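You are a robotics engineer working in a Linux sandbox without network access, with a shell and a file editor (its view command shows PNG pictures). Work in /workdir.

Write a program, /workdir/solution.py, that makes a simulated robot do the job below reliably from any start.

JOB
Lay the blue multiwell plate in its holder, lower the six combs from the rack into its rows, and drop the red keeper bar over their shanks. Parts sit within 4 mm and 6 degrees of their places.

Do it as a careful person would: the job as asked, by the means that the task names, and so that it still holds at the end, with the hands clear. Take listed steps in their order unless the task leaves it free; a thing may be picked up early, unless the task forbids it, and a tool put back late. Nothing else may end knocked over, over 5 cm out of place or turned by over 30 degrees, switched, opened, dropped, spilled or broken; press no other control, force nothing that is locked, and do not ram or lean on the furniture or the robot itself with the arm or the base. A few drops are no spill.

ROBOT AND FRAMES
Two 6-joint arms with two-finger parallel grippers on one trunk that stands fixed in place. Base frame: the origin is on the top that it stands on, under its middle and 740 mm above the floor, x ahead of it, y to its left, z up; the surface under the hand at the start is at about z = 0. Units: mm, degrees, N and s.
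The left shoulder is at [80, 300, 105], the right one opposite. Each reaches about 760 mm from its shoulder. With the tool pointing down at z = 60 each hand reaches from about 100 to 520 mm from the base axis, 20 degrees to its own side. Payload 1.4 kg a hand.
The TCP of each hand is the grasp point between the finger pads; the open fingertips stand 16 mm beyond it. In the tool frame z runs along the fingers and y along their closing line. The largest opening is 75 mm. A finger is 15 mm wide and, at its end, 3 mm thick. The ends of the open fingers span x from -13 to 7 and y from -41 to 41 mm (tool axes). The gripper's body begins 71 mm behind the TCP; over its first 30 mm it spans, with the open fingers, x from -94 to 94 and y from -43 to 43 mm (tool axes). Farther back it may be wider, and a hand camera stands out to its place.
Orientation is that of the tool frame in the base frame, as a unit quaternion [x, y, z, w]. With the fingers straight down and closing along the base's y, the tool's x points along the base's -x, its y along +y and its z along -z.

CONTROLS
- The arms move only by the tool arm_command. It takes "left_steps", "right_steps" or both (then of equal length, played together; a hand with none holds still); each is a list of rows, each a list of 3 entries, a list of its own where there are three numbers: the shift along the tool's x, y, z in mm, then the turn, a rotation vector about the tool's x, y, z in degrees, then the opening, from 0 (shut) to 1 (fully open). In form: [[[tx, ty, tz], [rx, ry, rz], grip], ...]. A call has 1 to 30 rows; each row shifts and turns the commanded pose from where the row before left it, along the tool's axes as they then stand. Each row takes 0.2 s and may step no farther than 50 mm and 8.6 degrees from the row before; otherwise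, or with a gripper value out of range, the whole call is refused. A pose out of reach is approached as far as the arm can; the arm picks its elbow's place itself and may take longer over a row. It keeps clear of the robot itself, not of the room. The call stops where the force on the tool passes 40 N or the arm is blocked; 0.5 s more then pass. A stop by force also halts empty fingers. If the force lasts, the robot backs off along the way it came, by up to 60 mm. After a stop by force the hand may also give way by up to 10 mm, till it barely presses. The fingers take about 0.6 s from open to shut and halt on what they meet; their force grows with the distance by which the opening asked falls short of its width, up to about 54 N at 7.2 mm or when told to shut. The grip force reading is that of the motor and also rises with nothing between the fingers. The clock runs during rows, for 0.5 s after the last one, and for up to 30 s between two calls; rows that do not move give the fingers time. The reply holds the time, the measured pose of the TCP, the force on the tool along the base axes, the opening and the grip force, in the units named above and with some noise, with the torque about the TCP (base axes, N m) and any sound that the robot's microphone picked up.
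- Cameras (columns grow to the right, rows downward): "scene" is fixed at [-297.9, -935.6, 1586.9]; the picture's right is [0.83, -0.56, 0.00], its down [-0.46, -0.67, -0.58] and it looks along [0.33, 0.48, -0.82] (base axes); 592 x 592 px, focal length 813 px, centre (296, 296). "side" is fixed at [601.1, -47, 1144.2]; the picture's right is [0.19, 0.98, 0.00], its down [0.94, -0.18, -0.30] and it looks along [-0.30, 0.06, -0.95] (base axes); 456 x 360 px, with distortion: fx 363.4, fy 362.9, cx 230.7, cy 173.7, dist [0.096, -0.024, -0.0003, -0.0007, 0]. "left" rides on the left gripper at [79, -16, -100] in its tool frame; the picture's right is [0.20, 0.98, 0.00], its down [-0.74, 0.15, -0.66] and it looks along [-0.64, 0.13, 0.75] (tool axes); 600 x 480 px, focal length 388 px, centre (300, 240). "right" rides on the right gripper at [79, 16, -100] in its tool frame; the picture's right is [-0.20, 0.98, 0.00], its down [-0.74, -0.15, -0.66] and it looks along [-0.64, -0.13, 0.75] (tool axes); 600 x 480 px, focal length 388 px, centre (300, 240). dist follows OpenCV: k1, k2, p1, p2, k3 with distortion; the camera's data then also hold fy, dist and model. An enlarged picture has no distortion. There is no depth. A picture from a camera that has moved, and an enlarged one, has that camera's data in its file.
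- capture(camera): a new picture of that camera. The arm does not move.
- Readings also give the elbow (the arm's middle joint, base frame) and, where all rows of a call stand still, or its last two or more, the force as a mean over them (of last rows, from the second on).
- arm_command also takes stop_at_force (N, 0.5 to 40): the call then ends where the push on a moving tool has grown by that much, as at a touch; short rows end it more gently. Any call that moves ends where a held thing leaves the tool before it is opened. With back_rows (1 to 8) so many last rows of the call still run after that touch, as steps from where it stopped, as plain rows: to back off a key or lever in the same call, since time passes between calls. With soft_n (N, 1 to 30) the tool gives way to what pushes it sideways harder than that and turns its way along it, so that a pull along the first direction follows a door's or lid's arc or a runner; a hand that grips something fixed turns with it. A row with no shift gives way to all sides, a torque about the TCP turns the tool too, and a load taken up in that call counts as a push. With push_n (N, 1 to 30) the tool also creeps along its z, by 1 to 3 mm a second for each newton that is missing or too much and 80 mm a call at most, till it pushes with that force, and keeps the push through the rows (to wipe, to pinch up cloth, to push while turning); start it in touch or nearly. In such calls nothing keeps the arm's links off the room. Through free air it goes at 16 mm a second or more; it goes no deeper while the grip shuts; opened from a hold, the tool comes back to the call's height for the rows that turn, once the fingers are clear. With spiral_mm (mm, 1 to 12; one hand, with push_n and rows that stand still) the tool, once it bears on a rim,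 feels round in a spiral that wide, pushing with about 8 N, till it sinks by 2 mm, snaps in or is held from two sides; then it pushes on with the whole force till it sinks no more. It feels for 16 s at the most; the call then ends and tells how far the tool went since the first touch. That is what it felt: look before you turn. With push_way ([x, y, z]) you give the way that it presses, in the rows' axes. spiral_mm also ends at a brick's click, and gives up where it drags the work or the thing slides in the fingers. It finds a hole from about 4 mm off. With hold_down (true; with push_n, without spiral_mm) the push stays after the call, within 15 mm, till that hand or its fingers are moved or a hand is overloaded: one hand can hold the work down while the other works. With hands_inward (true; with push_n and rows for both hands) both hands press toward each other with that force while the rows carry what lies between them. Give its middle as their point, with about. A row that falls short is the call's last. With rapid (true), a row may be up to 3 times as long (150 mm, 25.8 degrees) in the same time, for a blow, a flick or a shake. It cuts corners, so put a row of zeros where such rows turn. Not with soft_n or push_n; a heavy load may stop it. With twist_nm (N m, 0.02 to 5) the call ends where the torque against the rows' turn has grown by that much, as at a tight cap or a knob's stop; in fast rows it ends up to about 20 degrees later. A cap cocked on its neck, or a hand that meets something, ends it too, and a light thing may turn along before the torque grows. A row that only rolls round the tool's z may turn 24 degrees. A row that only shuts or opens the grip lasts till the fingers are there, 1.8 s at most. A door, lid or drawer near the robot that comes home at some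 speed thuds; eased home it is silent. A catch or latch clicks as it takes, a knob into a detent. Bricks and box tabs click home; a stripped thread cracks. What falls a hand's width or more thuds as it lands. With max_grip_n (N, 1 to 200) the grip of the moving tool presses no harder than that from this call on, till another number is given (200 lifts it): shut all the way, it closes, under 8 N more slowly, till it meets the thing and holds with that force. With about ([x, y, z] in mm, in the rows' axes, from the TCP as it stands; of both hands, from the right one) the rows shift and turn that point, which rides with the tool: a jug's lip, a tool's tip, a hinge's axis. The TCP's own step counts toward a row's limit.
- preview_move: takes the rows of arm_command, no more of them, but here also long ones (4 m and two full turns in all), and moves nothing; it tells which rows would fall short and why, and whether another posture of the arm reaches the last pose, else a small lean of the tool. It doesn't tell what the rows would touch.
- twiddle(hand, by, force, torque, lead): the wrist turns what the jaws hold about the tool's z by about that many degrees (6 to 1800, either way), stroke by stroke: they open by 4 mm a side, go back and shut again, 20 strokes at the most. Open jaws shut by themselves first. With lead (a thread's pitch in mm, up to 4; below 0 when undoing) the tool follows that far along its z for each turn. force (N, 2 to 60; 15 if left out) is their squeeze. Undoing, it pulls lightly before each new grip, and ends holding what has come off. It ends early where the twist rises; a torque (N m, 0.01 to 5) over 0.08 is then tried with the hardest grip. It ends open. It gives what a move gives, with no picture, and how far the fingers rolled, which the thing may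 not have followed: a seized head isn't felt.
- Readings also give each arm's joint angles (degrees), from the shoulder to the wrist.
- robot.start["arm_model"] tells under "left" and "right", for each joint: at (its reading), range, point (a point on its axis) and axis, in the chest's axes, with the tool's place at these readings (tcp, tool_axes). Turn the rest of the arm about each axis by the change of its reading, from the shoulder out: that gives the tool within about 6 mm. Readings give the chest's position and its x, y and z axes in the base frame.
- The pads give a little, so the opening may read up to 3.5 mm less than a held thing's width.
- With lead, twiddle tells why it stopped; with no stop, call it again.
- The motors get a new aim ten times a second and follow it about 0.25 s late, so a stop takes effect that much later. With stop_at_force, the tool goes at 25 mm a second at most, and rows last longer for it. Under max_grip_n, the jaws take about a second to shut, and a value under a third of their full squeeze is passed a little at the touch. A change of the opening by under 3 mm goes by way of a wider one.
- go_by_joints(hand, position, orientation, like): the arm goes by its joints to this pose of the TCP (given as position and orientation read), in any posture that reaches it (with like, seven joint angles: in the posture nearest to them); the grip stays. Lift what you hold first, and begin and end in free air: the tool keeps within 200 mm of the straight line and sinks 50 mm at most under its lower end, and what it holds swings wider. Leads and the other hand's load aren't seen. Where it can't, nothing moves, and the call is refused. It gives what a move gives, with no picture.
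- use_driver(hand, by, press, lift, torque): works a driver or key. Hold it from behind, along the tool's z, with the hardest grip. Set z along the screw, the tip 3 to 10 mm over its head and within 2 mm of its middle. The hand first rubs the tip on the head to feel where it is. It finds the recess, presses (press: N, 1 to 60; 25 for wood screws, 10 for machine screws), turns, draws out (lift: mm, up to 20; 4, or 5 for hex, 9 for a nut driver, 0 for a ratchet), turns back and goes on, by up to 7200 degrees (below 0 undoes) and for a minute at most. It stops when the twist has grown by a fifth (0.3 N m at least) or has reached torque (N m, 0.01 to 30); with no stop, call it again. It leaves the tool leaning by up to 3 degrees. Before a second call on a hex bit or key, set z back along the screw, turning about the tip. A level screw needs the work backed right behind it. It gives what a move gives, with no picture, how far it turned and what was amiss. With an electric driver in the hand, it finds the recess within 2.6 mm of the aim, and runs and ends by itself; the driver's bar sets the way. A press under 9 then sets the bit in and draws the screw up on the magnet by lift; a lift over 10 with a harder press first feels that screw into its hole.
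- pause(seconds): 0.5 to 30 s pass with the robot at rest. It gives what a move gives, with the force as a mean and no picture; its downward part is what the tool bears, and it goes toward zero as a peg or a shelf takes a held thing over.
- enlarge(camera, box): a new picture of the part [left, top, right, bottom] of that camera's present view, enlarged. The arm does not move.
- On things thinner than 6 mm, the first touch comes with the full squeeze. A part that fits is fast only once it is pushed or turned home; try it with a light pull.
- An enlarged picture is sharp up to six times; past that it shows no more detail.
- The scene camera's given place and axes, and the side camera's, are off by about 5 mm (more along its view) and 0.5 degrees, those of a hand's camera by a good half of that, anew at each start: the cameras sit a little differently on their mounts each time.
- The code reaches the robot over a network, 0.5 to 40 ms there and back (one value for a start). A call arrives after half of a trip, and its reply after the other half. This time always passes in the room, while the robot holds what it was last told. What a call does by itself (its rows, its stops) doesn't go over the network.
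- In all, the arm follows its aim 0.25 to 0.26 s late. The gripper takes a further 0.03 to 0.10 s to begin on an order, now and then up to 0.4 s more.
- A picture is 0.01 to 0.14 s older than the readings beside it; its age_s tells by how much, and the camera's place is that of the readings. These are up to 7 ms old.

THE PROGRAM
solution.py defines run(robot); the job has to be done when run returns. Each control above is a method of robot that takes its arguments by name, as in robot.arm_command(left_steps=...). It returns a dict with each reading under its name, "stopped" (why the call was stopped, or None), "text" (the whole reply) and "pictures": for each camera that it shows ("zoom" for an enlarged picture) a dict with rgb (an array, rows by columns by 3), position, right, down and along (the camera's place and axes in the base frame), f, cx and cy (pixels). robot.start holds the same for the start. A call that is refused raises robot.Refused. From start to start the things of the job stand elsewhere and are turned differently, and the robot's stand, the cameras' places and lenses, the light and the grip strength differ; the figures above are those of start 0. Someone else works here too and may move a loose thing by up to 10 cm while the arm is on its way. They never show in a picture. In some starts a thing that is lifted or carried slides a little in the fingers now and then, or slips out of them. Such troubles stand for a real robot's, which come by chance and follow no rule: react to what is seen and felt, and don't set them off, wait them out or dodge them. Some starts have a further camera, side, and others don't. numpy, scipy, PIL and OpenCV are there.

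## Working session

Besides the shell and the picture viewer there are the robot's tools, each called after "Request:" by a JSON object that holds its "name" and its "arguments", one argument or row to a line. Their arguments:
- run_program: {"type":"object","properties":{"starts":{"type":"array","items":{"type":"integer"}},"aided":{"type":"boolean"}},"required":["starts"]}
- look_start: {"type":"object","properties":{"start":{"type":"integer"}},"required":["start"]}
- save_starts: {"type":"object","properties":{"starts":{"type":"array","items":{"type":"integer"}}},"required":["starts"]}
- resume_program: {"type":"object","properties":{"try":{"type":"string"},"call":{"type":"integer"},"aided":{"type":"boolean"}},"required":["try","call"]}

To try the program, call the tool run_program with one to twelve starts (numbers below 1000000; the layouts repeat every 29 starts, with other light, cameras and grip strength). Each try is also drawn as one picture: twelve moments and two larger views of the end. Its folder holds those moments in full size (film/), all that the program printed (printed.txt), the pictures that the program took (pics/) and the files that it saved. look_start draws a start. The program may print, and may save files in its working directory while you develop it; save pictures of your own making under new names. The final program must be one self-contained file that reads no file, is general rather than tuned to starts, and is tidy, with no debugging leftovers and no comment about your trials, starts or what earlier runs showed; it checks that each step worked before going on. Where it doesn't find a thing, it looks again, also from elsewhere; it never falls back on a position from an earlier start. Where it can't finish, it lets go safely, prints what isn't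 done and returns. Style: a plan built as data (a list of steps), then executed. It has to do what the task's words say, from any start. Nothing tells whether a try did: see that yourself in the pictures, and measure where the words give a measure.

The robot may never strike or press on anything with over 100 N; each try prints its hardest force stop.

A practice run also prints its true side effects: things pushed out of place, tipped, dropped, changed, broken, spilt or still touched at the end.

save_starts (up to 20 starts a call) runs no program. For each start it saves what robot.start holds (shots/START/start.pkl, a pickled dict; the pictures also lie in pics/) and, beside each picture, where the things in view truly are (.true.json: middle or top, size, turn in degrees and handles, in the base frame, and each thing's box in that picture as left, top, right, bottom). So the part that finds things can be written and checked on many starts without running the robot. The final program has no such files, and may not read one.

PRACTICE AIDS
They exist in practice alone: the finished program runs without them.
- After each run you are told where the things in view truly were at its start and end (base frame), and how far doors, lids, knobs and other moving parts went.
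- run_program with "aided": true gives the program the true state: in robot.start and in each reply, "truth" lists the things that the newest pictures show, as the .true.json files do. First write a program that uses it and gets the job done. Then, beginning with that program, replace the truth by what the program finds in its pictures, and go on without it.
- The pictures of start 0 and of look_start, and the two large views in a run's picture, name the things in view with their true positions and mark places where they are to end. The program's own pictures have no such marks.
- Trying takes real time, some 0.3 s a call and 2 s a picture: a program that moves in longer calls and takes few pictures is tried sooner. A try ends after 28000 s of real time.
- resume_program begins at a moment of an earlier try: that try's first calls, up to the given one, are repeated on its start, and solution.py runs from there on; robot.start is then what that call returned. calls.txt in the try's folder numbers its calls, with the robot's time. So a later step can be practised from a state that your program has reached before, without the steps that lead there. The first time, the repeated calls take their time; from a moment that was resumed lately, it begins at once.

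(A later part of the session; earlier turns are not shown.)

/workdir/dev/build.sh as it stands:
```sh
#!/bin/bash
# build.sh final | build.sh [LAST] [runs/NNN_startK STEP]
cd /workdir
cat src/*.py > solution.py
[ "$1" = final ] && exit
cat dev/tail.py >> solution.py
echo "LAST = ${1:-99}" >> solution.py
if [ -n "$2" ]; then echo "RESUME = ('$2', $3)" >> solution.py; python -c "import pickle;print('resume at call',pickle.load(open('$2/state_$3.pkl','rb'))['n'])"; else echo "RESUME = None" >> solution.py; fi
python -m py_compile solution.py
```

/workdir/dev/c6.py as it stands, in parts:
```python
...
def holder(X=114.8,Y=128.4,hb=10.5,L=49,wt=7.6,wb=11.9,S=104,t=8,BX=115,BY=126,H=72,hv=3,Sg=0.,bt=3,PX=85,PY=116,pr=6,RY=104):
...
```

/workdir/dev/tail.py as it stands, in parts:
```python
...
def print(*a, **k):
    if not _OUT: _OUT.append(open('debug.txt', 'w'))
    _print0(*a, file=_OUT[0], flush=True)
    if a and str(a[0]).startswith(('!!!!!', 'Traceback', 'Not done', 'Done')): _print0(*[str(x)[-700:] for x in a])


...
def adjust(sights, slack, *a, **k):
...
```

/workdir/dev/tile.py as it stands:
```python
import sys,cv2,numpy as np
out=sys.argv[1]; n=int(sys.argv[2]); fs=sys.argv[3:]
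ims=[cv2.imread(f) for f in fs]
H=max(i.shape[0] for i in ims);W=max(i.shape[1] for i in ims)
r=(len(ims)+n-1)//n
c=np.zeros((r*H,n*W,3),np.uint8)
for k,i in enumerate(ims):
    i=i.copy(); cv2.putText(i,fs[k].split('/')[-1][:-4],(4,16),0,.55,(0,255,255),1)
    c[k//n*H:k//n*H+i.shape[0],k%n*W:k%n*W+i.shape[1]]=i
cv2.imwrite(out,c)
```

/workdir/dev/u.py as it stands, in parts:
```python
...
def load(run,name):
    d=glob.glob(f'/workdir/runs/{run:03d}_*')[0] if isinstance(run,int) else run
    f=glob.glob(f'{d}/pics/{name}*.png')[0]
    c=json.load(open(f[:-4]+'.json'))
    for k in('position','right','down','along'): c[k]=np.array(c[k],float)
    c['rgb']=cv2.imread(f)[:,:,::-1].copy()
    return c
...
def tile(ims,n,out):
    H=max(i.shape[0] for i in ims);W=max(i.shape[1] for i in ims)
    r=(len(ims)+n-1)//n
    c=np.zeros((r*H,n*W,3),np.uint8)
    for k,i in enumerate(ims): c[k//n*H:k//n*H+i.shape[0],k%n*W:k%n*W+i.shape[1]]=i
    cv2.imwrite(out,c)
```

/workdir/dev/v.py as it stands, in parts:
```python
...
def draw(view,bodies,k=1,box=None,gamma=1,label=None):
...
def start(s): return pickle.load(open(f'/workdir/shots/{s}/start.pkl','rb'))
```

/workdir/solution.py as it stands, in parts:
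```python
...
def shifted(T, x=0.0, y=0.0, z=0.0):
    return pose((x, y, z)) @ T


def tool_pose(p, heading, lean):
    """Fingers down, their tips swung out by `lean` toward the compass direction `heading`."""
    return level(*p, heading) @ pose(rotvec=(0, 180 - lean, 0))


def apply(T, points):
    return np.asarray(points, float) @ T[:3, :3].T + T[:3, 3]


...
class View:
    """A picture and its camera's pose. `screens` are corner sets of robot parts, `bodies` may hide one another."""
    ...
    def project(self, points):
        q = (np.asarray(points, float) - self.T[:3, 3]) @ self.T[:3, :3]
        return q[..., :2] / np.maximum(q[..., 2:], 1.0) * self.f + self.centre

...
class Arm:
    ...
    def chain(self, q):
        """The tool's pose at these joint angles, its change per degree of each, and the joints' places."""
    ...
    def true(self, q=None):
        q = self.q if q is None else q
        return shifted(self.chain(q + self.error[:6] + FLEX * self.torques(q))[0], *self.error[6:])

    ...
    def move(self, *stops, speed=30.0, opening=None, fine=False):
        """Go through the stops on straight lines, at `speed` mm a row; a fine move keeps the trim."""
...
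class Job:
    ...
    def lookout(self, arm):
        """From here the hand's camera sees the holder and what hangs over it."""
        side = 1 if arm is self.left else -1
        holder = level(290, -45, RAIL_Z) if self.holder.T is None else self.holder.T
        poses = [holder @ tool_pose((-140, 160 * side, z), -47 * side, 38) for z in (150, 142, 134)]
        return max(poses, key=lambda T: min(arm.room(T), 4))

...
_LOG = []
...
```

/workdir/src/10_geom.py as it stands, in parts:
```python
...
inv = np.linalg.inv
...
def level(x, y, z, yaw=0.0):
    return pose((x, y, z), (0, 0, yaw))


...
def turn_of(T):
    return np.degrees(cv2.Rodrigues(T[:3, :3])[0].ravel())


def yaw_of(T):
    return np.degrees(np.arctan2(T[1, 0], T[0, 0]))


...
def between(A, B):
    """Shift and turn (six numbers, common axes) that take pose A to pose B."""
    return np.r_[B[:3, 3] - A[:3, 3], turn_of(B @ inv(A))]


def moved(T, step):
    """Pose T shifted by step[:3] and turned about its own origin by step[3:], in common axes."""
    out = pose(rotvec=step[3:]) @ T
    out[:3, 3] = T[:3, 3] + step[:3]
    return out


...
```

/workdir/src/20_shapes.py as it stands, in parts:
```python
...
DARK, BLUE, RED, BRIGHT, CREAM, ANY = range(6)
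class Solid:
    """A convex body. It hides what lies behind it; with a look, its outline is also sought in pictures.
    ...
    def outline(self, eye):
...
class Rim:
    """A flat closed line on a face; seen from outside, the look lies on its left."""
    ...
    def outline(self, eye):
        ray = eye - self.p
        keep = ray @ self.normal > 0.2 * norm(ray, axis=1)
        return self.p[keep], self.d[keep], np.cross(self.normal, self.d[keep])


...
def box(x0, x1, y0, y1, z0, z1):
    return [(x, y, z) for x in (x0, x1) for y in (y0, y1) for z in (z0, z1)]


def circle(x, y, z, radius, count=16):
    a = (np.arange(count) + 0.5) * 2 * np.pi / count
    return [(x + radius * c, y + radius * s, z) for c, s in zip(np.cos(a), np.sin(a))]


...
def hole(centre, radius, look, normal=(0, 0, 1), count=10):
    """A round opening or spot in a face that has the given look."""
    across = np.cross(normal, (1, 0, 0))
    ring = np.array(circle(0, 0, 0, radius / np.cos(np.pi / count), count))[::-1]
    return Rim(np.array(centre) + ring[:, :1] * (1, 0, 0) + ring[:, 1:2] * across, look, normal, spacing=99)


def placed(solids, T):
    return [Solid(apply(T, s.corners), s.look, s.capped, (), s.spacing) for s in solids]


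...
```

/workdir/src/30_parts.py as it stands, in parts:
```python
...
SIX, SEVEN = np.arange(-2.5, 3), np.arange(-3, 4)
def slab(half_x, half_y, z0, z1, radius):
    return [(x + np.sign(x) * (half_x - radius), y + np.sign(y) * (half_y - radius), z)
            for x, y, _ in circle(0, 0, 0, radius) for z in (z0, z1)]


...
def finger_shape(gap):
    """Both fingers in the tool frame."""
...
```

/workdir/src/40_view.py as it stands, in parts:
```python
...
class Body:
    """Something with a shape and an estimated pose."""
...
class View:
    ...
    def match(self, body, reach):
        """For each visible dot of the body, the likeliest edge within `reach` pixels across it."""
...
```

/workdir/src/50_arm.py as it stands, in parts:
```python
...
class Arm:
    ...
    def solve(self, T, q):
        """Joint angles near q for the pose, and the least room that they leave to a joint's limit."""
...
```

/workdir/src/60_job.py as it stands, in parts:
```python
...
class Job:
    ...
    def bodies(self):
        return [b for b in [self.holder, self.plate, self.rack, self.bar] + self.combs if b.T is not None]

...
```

View /workdir/v/a.png

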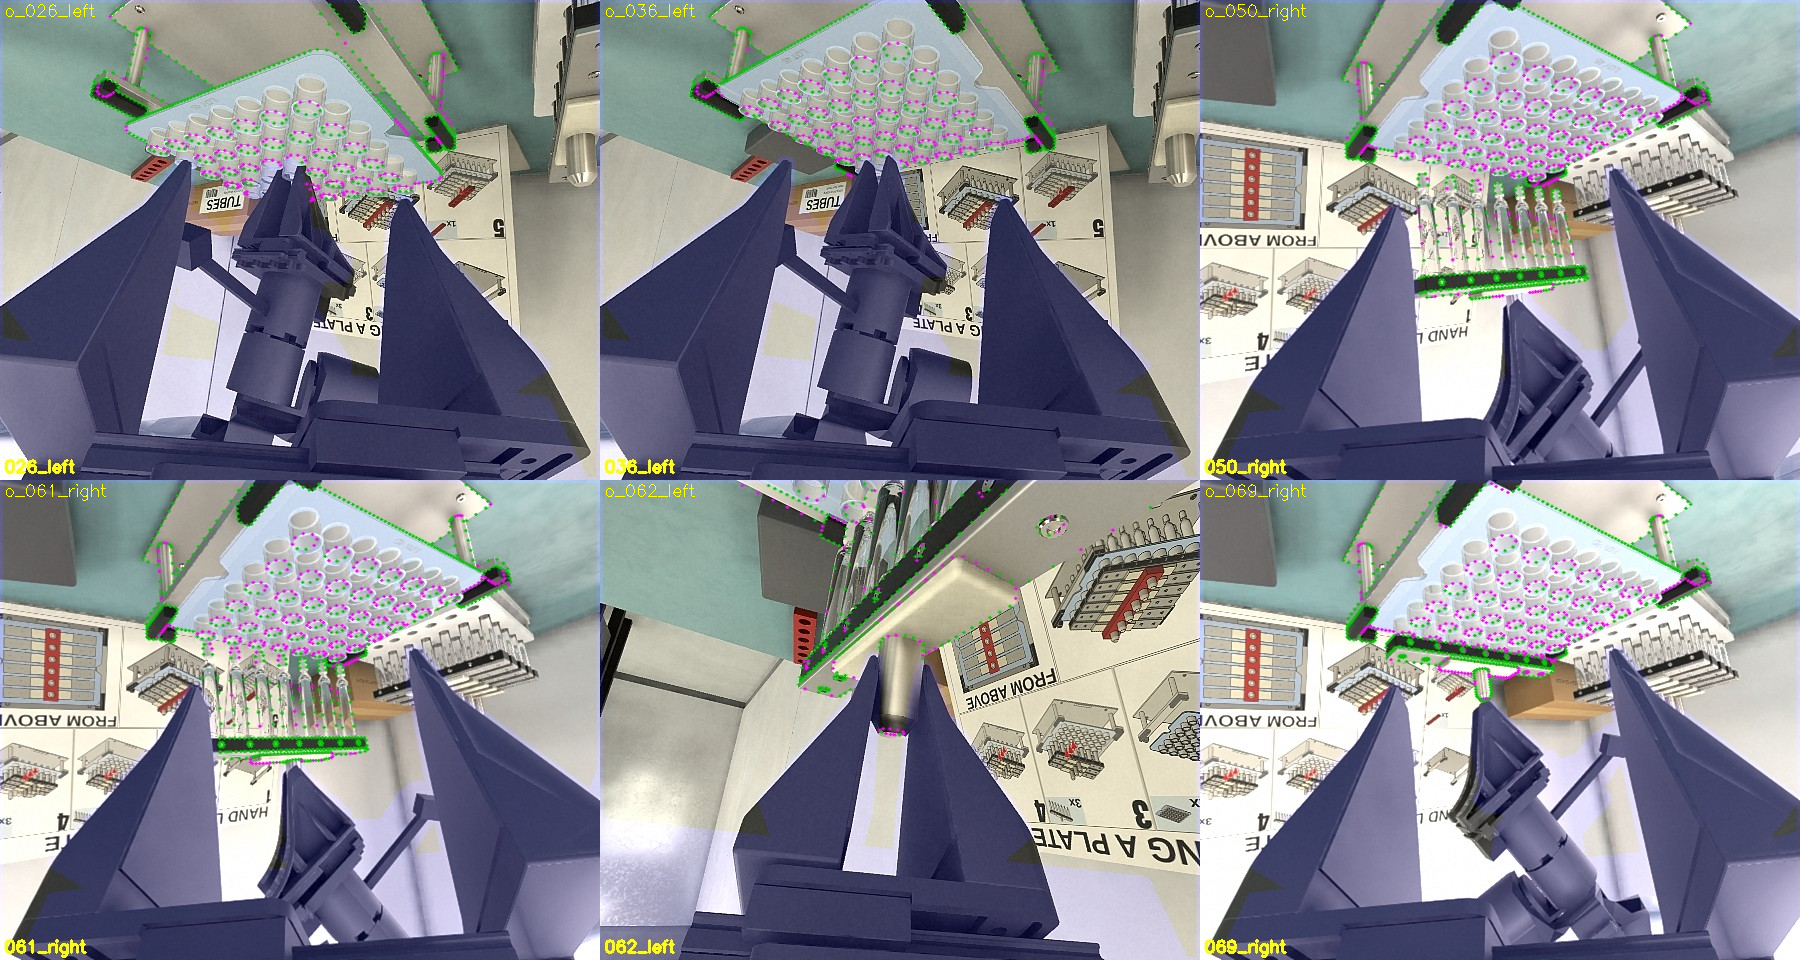

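```bash
cd /workdir; cat > dev/x1.py <<'E'


def _shoot(job, cam, boxes):
    for b in boxes:
        job.robot.enlarge(camera=cam, box=[int(x) for x in b])
        if cam in ('left', 'right'):
            arm = getattr(job, cam)
            _LOG[-1]['T'] = arm.true() @ arm.mount


def _extra(job):
    st = _pk.load(open('/workdir/runs/008_start1/log.pkl', 'rb'))
    for arm in (job.left, job.right):
        e = [l for l in st if 'arm' in l and l['arm']['side'] == arm.side][-1]
        arm.error, arm.aim, arm.trim, arm.q = e['arm']['error'], e['arm']['aim'], e['arm']['trim'], e['arm']['q']
        arm.command = arm.chain(e['arm']['cmd'])[0]
    job.left.opening = 23
    job.left.move(shifted(job.left.true(), z=45))
    job.left.move(job.lookout(job.left), opening=75)
    H = job.holder.T
    w = View(job.scene)
    _shoot(job, 'scene', [np.r_[c - 52, c + 52] for c in [w.project(apply(H, (x, y, 0))) for x in (-70, 70) for y in (-75, 75)]])
    tiles = [(0, 0, 240, 192), (180, 0, 420, 192), (360, 0, 600, 192)]
    for arm, side in ((job.right, -1), (job.left, 1)):
        _shoot(job, arm.side, tiles)
        arm.move(H @ tool_pose((-110, 130 * side, 100), -47 * side, 16))
        _shoot(job, arm.side, tiles)
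        arm.move(H @ tool_pose((-30, 130 * side, 115), -70 * side, 20))
        _shoot(job, arm.side, tiles)
        arm.move(job.lookout(arm))


PLAN = PLAN[:3] + [("extra", _extra)]
E
dev/build.sh 99 runs/008_start1 3; cat dev/x1.py >> solution.py
```

```text
resume at call 37
```

Request:
{"name": "resume_program", "arguments": {
  "try": "runs/008_start1",
  "call": 69,
  "aided": true
}}

```text
start 1: the program ran to its end; ended at 102 s after 30 calls; force stops 0; side effects: none; picture: runs/009_start1/film.png
truly, at the start (base frame, mm): blue multiwell plate middle [405.0, -284.0, 44.0], turned -77.0 degrees; slim pipette comb middle [365.0, 203.0, 81.0], turned -9.0 degrees; slim pipette comb middle [371.0, 244.0, 81.0], turned -9.0 degrees; slim pipette comb middle [377.0, 283.0, 81.0], turned -9.0 degrees; slim pipette comb middle [384.0, 327.0, 81.0], turned -9.0 degrees; slim pipette comb middle [390.0, 369.0, 81.0], turned -9.0 degrees; slim pipette comb middle [396.0, 411.0, 81.0], turned -9.0 degrees; keeper bar middle [449.0, -497.0, 7.0], turned -165.0 degrees; rest block middle [405.0, -284.0, 17.0], turned -77.0 degrees; six-row rack middle [380.0, 305.0, 23.0], turned -9.0 degrees; tube case middle [638.0, -447.0, 43.0], turned -89.0 degrees; leaflet middle [630.0, -83.0, 142.0], turned -89.0 degrees; plate case middle [638.0, 403.0, 43.0], turned -91.0 degrees
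truly, at the end (base frame, mm): blue multiwell plate middle [309.0, -23.0, 86.0], turned -90.0 degrees; slim pipette comb middle [385.0, -24.0, 79.0], turned -90.0 degrees; slim pipette comb middle [371.0, 244.0, 81.0], turned -9.0 degrees; slim pipette comb middle [377.0, 284.0, 81.0], turned -9.0 degrees; slim pipette comb middle [384.0, 328.0, 81.0], turned -9.0 degrees; slim pipette comb middle [390.0, 369.0, 81.0], turned -9.0 degrees; slim pipette comb middle [396.0, 411.0, 81.0], turned -9.0 degrees; keeper bar middle [449.0, -497.0, 7.0], turned -165.0 degrees; rest block middle [405.0, -284.0, 17.0], turned -77.0 degrees; six-row rack middle [380.0, 305.0, 23.0], turned -9.0 degrees
```

```bash
cd /workdir; d=$(ls -d runs/* | tail -1); cat $d/debug.txt | cut -c1-150; ls $d/pics | grep png | tr '\n' ' '
```

```text
===== step 3 extra (after call 37)
 38 t=89.1 l at [395.5 -21.6 216.7] miss [-0.   1.1  0.3  0.1 -0.   0.1] gap 23.2 F [-2.3, 1.5, -1.6]  
 39 t=91.7 l at [181.5 132.9 225.2] miss [ 1.4 -2.8  1.1 -0.3 -0.3 -0.7] gap 75.0 F [0.4, 0.0, 1.3]  
 47 t=93.5 r at [ 209.6 -155.2  171.8] miss [ 1.5 -0.7 -2.2  0.  -0.3 -0.3] gap 75.0 F [-0.5, -0.2, -0.8]  
 51 t=95.2 r at [ 287.  -154.4  187. ] miss [-1.1  0.7 -2.  -0.2 -0.4 -0.5] gap 75.0 F [-2.0, -0.3, -0.6]  
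 55 t=97.0 r at [ 177.2 -183.   224.7] miss [-0.7  1.2  0.7  0.4 -0.1  0.2] gap 75.0 F [0.2, -1.0, 1.4]  
 59 t=98.7 l at [208.3 107.1 174. ] miss [-1.7  1.5 -0.   0.2 -0.3 -0. ] gap 75.0 F [-2.2, 0.5, -0.2]  
 63 t=100.3 l at [290.2 106.2 191.5] miss [ 0.2  1.2  2.5  0.1 -0.3  0.1] gap 75.0 F [-1.0, 0.4, -1.1]  
 67 t=102.2 l at [181.8 133.  226.2] miss [ 1.6 -2.7  2.2 -0.1  0.2 -0.2] gap 75.0 F [3.0, 0.5, 1.8]  
084_right.png 088_zoom.png 089_zoom.png 090_zoom.png 091_zoom.png 092_zoom.png 093_zoom.png 094_zoom.png 096_zoom.png 097_zoom.png 098_zoom.png 100_zoom.png 101_zoom.png 102_zoom.png 105_zoom.png 106_zoom.png 107_zoom.png 109_zoom.png 110_zoom.png 111_zoom.png 113_zoom.png 114_zoom.png 115_zoom.png 
```

```bash
cd /workdir/runs/009_start1/pics; python ../../../dev/tile.py ../../../v/a.png 3 {088,090,093,097,101,113}_zoom.png
```

```text
(no output)
```

View /workdir/v/a.png

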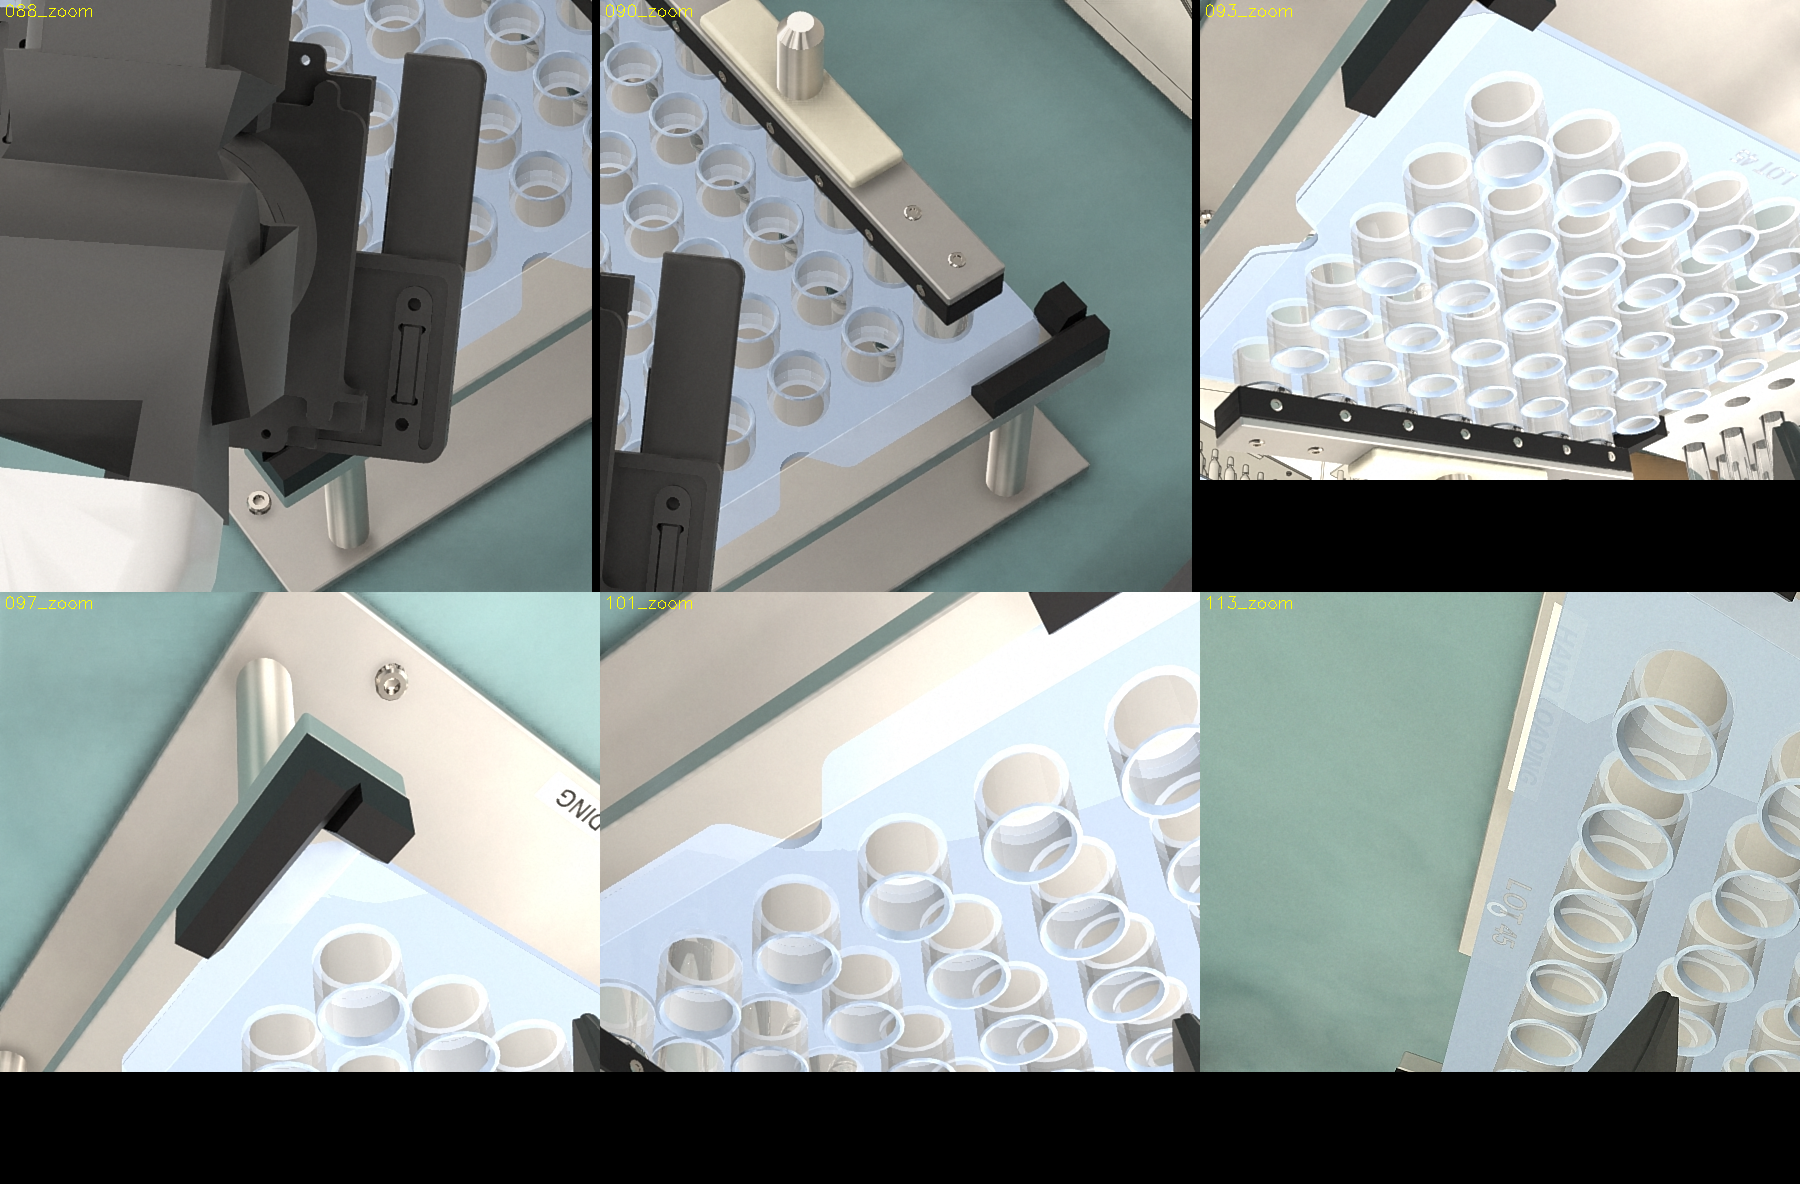

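```bash
cd /workdir; cat > dev/cal.py <<'E'
from v import *
def run_log(d):
    "log entries with their pictures filled in"
    log=pickle.load(open(f'{d}/log.pkl','rb'))
    fs=[f for f in sorted(glob.glob(f'{d}/pics/*.png')) if '/000_' not in f]
    pl=[l for l in log if l['reply']['pictures']]
    for l,f in zip(pl[::-1],fs[::-1]):
        c,=l['reply']['pictures']; l['pic']=dict(l['reply']['pictures'][c],rgb=cv2.imread(f)[:,:,::-1].copy(),tag=f"{l['n']:03d}")
    return log
def gn(groups,bodies,makers,par,prior,reaches,bslack,fixed=()):
    """groups: lists of views sharing one pose; bodies: name->Body; makers: name->f(par)"""
    ks=[k for k in par if k not in fixed]; par0=dict(par); anch={n:b.T for n,b in bodies.items()}
    for reach in reaches:
        for n,b in bodies.items(): b.shape=makers[n](par)
        alts={n:{k:makers[n]({**par,k:par[k]+.02}) for k in ks if k[0]==n[0]} for n in bodies}
        N=len(ks)+6*len(groups)+6*len(bodies); H=np.zeros((N,N)); g=np.zeros(N); stats={}
        for i,k in enumerate(ks): H[i,i]+=1/prior**2; g[i]+=(par0[k]-par[k])/prior**2
        for gi,vs in enumerate(groups):
            o=len(ks)+6*gi; H[o:o+6,o:o+6]+=np.eye(6)*1e-3
            for v in vs:
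                for bi,(n,b) in enumerate(bodies.items()):
                    if getattr(v,'only',None) and n not in v.only: continue
                    p,t,nn,s=v.match(b,reach)
                    if not len(p): continue
                    W=apply(b.T,p); px=v.project(W); e=((t-px)*nn).sum(1); w=.3*s/(1+(e/(.4*reach))**2)**2
                    q=(W-v.T[:3,3])@v.T[:3,:3]; sl=np.c_[nn,-(nn*q[:,:2]).sum(1)/q[:,2]]*v.f/q[:,2:]@v.T[:3,:3].T
                    J=np.zeros((len(p),N)); J[:,o:o+6]=-np.c_[sl,np.radians(np.cross(W-v.T[:3,3],sl))]
                    ob=len(ks)+6*len(groups)+6*bi; J[:,ob:ob+6]=np.c_[sl,np.radians(np.cross(W-b.T[:3,3],sl))]
                    eye=apply(inv(b.T),v.T[:3,3])
                    for k,a in alts[n].items():
                        qq=np.vstack([z.outline(eye)[0] for z in a if z.look is not None]); dd,i=cKDTree(qq).query(p)
                        J[:,ks.index(k)]=((np.where(dd[:,None]<.15,qq[i]-p,0)@b.T[:3,:3].T)*sl).sum(1)/.02
                    H+=J.T@(J*w[:,None]); g+=J.T@(w*e); st=stats.setdefault(n,[0,0]); st[0]+=((s>.2)&(np.abs(e)<1.2)).sum(); st[1]+=len(p)
        for bi,(n,b) in enumerate(bodies.items()):
            ob=len(ks)+6*len(groups)+6*bi; K=np.diag(1/np.square(bslack[n])); H[ob:ob+6,ob:ob+6]+=K; g[ob:ob+6]+=K@between(b.T,anch[n])
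        d=np.linalg.solve(H,g)
        for i,k in enumerate(ks): par[k]+=d[i]
        for gi,vs in enumerate(groups):
            T=moved(vs[0].T,d[len(ks)+6*gi:][:6])
            for v in vs: v.T=T
        for bi,b in enumerate(bodies.values()): b.T=moved(b.T,d[len(ks)+6*len(groups)+6*bi:][:6])
        print(reach,{n:round(a/b,2) for n,(a,b) in stats.items()},flush=True)
    sd=np.sqrt(np.diag(inv(H)))
    print(' '.join(f'{k}={par[k]:.2f}({s:.2f})' for k,s in zip(ks,sd)))
    for n,b in bodies.items(): b.shape=makers[n](par); print(n,b.T[:3,3],turn_of(level(0,0,0,-yaw_of(b.T))@b.T),round(yaw_of(b.T),2))
    return par
def mk_holder(P):
    g=lambda k:P['h'+k]; X,Y=g('X'),g('Y')
    shape=[Solid(box(-g('BX'),g('BX'),-g('BY'),g('BY'),-g('H')-g('bt'),-g('H')),BRIGHT,spacing=10)]
    sec=((0,0),(g('wb'),0),(g('wb'),g('hv')),(g('wt'),g('hb')),(0,g('hb')))
    for v in(-1,1):
        shape.append(Solid(box(-X,X,g('RY')*v,Y*v,-g('t'),0),ANY,spacing=10))
        for u in(-1,1):
            shape+=[Solid([(u*x,v*(Y-w),z) for x in(g('L'),X) for w,z in sec],DARK,spacing=4),
                    Solid([(u*(X-w),v*y,z) for y in(g('S'),g('S2')) for w,z in sec],DARK,spacing=4),
                    Solid(circle(g('PX')*u,g('PY')*v,-g('H'),g('pr'))+circle(g('PX')*u,g('PY')*v,-g('t'),g('pr')),ANY,joined=(-g('t'),),spacing=10)]
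    return shape
def mk_plate(P):
    g=lambda k:P['p'+k]
    wells=[hole((g('px')*i,g('py')*j,g('H')),g('ri'),BLUE,count=12) for i in SEVEN for j in SIX]
    wells+=[Solid(circle(g('px')*i,g('py')*j,g('z1'),g('ro'),12)+circle(g('px')*i,g('py')*j,g('H')-1,g('ro'),12)) for i in SEVEN for j in SIX]
    wells+=[hole((g('px')*i,g('py')*j,g('z1')),g('ro'),BLUE,count=12) for i in SEVEN for j in SIX]
    return [Solid(slab(g('hx'),g('hy'),0,g('z1'),g('r')),BLUE,spacing=4)]+wells
def mk_comb(P):
    g=lambda k:P['c'+k]; hx,hy=g('hx'),g('hy')
    shape=[Solid(box(-hx,hx,-hy,hy,g('c'),g('b')),DARK,capped=True),Solid(box(-hx,hx,-hy,hy,g('b'),g('a')),ANY,spacing=8),
      Solid(box(-g('bx'),g('bx'),-g('by'),g('by'),g('a'),g('bt')),CREAM,spacing=4),
      Solid(circle(0,0,g('bt'),g('r'))+circle(0,0,g('ch'),g('r'))+circle(0,0,146,g('rt')),ANY,spacing=3),Rim(circle(0,0,146,g('rt'),10),ANY)]
    shape+=[Rim(circle(x,0,g('a')+.5,g('ts'),8),ANY) for x in(-g('s1'),-g('s2'),g('s2'),g('s1'))]
    for x in g('p')*SEVEN:
        shape+=[hole((x,(hy+.4)*v,g('d')),g('rs'),DARK,(0,v,0),6) for v in(-1,1)]
    return shape
PAR=dict(hX=113.9,hY=127.6,hBX=113.7,hBY=127.5,hH=72.4,hbt=1.6,hwb=11.9,hwt=7.9,hhv=4,hhb=11,hRY=103.2,ht=8,hL=65.3,hS=103.2,hS2=115.7,hPX=84.3,hPY=116,hpr=6.2,
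 phx=115.,phy=101.,pz1=1.6,pr=14,ppx=28.4,ppy=30.4,pH=17,pri=8,pro=9.75,
 chx=99,chy=12,cc=93,cb=105,ca=108,cbx=44.5,cby=10.3,cbt=114,cr=8,cch=141,crt=4.4,cts=3,cs1=88.6,cs2=64.5,cp=28.4,cd=98.7,crs=2.3)
E
cat > dev/t.py <<'E'
from cal import *
log=[l for l in run_log('runs/009_start1') if 'pic' in l]
class R: pass
r=R(); r.start=start(1); job=Job(r)
H=level(319,-25.2,74,-.4)
makers=dict(holder=mk_holder,plate=mk_plate,comb=mk_comb)
B=dict(holder=Body('holder',mk_holder(PAR),H),plate=Body('plate',mk_plate(PAR),H@level(0,0,0,-90)),comb=Body('comb',mk_comb(PAR),H@level(76,0,-70.5,-90)))
def V(l):
    cam=l['args']['camera']
    if cam=='scene': return View(l['pic'],None,(),B.values())
    T=l['T']; arm=getattr(job,cam); tool=T@inv(arm.given_mount)
    return View(l['pic'],T,[apply(tool,s.corners) for s in finger_shape(72)],B.values())
groups=[[V(l) for l in log[:4]]]+[[V(l) for l in log[i:i+3]] for i in range(4,22,3)]
for vs in groups:
    for reach in(30,20,12,8,5,3):
        for it in range(1):
            # one shared pose: fit with the pose of the first view by moving the bodies as one
            U=Body('all',B['holder'].shape+placed(B['comb'].shape[:3],inv(H)@B['comb'].T),H)
            keep=[v.bodies for v in vs]
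            for v in vs: v.bodies=[]
            f=adjust([(v,U) for v in vs],{U:(20,20,20,3,3,3)},(reach,))
            T=H@inv(U.T)@vs[0].T
            for v,k in zip(vs,keep): v.T=T; v.bodies=k
    print([(x.hits,round(x.share,2)) for x in f])
sl=dict(holder=(.01,)*6,plate=(2,2,.01,.01,.01,1),comb=(2,2,3,2,1,1))
par=gn(groups,B,makers,dict(PAR),1.,(10,8,6,5,4,3,3,2,2),sl,fixed=('phx','pr'))
pickle.dump((par,{n:b.T for n,b in B.items()},[vs[0].T for vs in groups]),open('dev/cal1.pkl','wb'))
tile([draw(v,B.values())[:480] for v in(groups[0][2],groups[1][1],groups[2][1],groups[3][1],groups[4][1],groups[5][1])],3,'v/a.png')
E
time python dev/t.py
```

```text
[(43, np.float64(0.32)), (72, np.float64(0.49)), (186, np.float64(0.62)), (174, np.float64(0.67))]
[(120, np.float64(0.74)), (214, np.float64(0.67)), (70, np.float64(0.55))]
[(25, np.float64(0.89)), (82, np.float64(0.7)), (33, np.float64(0.89))]
[(77, np.float64(0.68)), (32, np.float64(0.68)), (22, np.float64(0.5))]
[(31, np.float64(0.24)), (58, np.float64(0.17)), (48, np.float64(0.28))]
[(33, np.float64(0.89)), (81, np.float64(0.69)), (27, np.float64(0.9))]
[(21, np.float64(0.44)), (28, np.float64(0.57)), (83, np.float64(0.66))]
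10 {'holder': np.float64(0.61), 'plate': np.float64(0.19), 'comb': np.float64(0.39)}
8 {'holder': np.float64(0.67), 'plate': np.float64(0.31), 'comb': np.float64(0.54)}
6 {'holder': np.float64(0.71), 'plate': np.float64(0.34), 'comb': np.float64(0.68)}
5 {'holder': np.float64(0.71), 'plate': np.float64(0.35), 'comb': np.float64(0.71)}
4 {'holder': np.float64(0.71), 'plate': np.float64(0.36), 'comb': np.float64(0.72)}
3 {'holder': np.float64(0.73), 'plate': np.float64(0.37), 'comb': np.float64(0.72)}
3 {'holder': np.float64(0.73), 'plate': np.float64(0.38), 'comb': np.float64(0.72)}
2 {'holder': np.float64(0.73), 'plate': np.float64(0.39), 'comb': np.float64(0.72)}
2 {'holder': np.float64(0.73), 'plate': np.float64(0.39), 'comb': np.float64(0.72)}
hX=113.76(0.19) hY=127.60(0.09) hBX=113.35(0.20) hBY=127.23(0.18) hH=71.75(0.26) hbt=1.37(0.48) hwb=12.16(0.22) hwt=8.03(0.16) hhv=4.64(0.42) hhb=11.04(0.16) hRY=103.25(0.46) ht=7.36(0.15) hL=65.00(0.15) hS=102.78(0.15) hS2=115.45(0.28) hPX=84.41(0.19) hPY=115.94(0.17) hpr=6.54(0.11) phy=101.16(0.14) pz1=3.30(0.18) ppx=28.27(0.03) ppy=30.24(0.05) pH=17.28(0.15) pri=8.16(0.05) pro=10.44(0.09) chx=98.74(0.15) chy=11.77(0.12) cc=93.01(0.31) cb=104.63(0.29) ca=107.89(0.32) cbx=44.16(0.34) cby=10.68(0.15) cbt=113.89(0.39) cr=7.93(0.16) cch=141.09(0.69) crt=4.71(0.19) cts=3.54(0.19) cs1=87.90(0.35) cs2=64.02(0.32) cp=28.29(0.07) cd=98.28(0.32) crs=2.34(0.10)
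holder [319.  -25.2  74. ] [0. 0. 0.] -0.4
plate [319.51 -26.01  74.  ] [0. 0. 0.] -90.41
comb [394.47 -27.76   3.59] [-0.3  0.   0. ] -90.12
real	0m24.015s
user	0m33.778s
sys	0m0.843s
```

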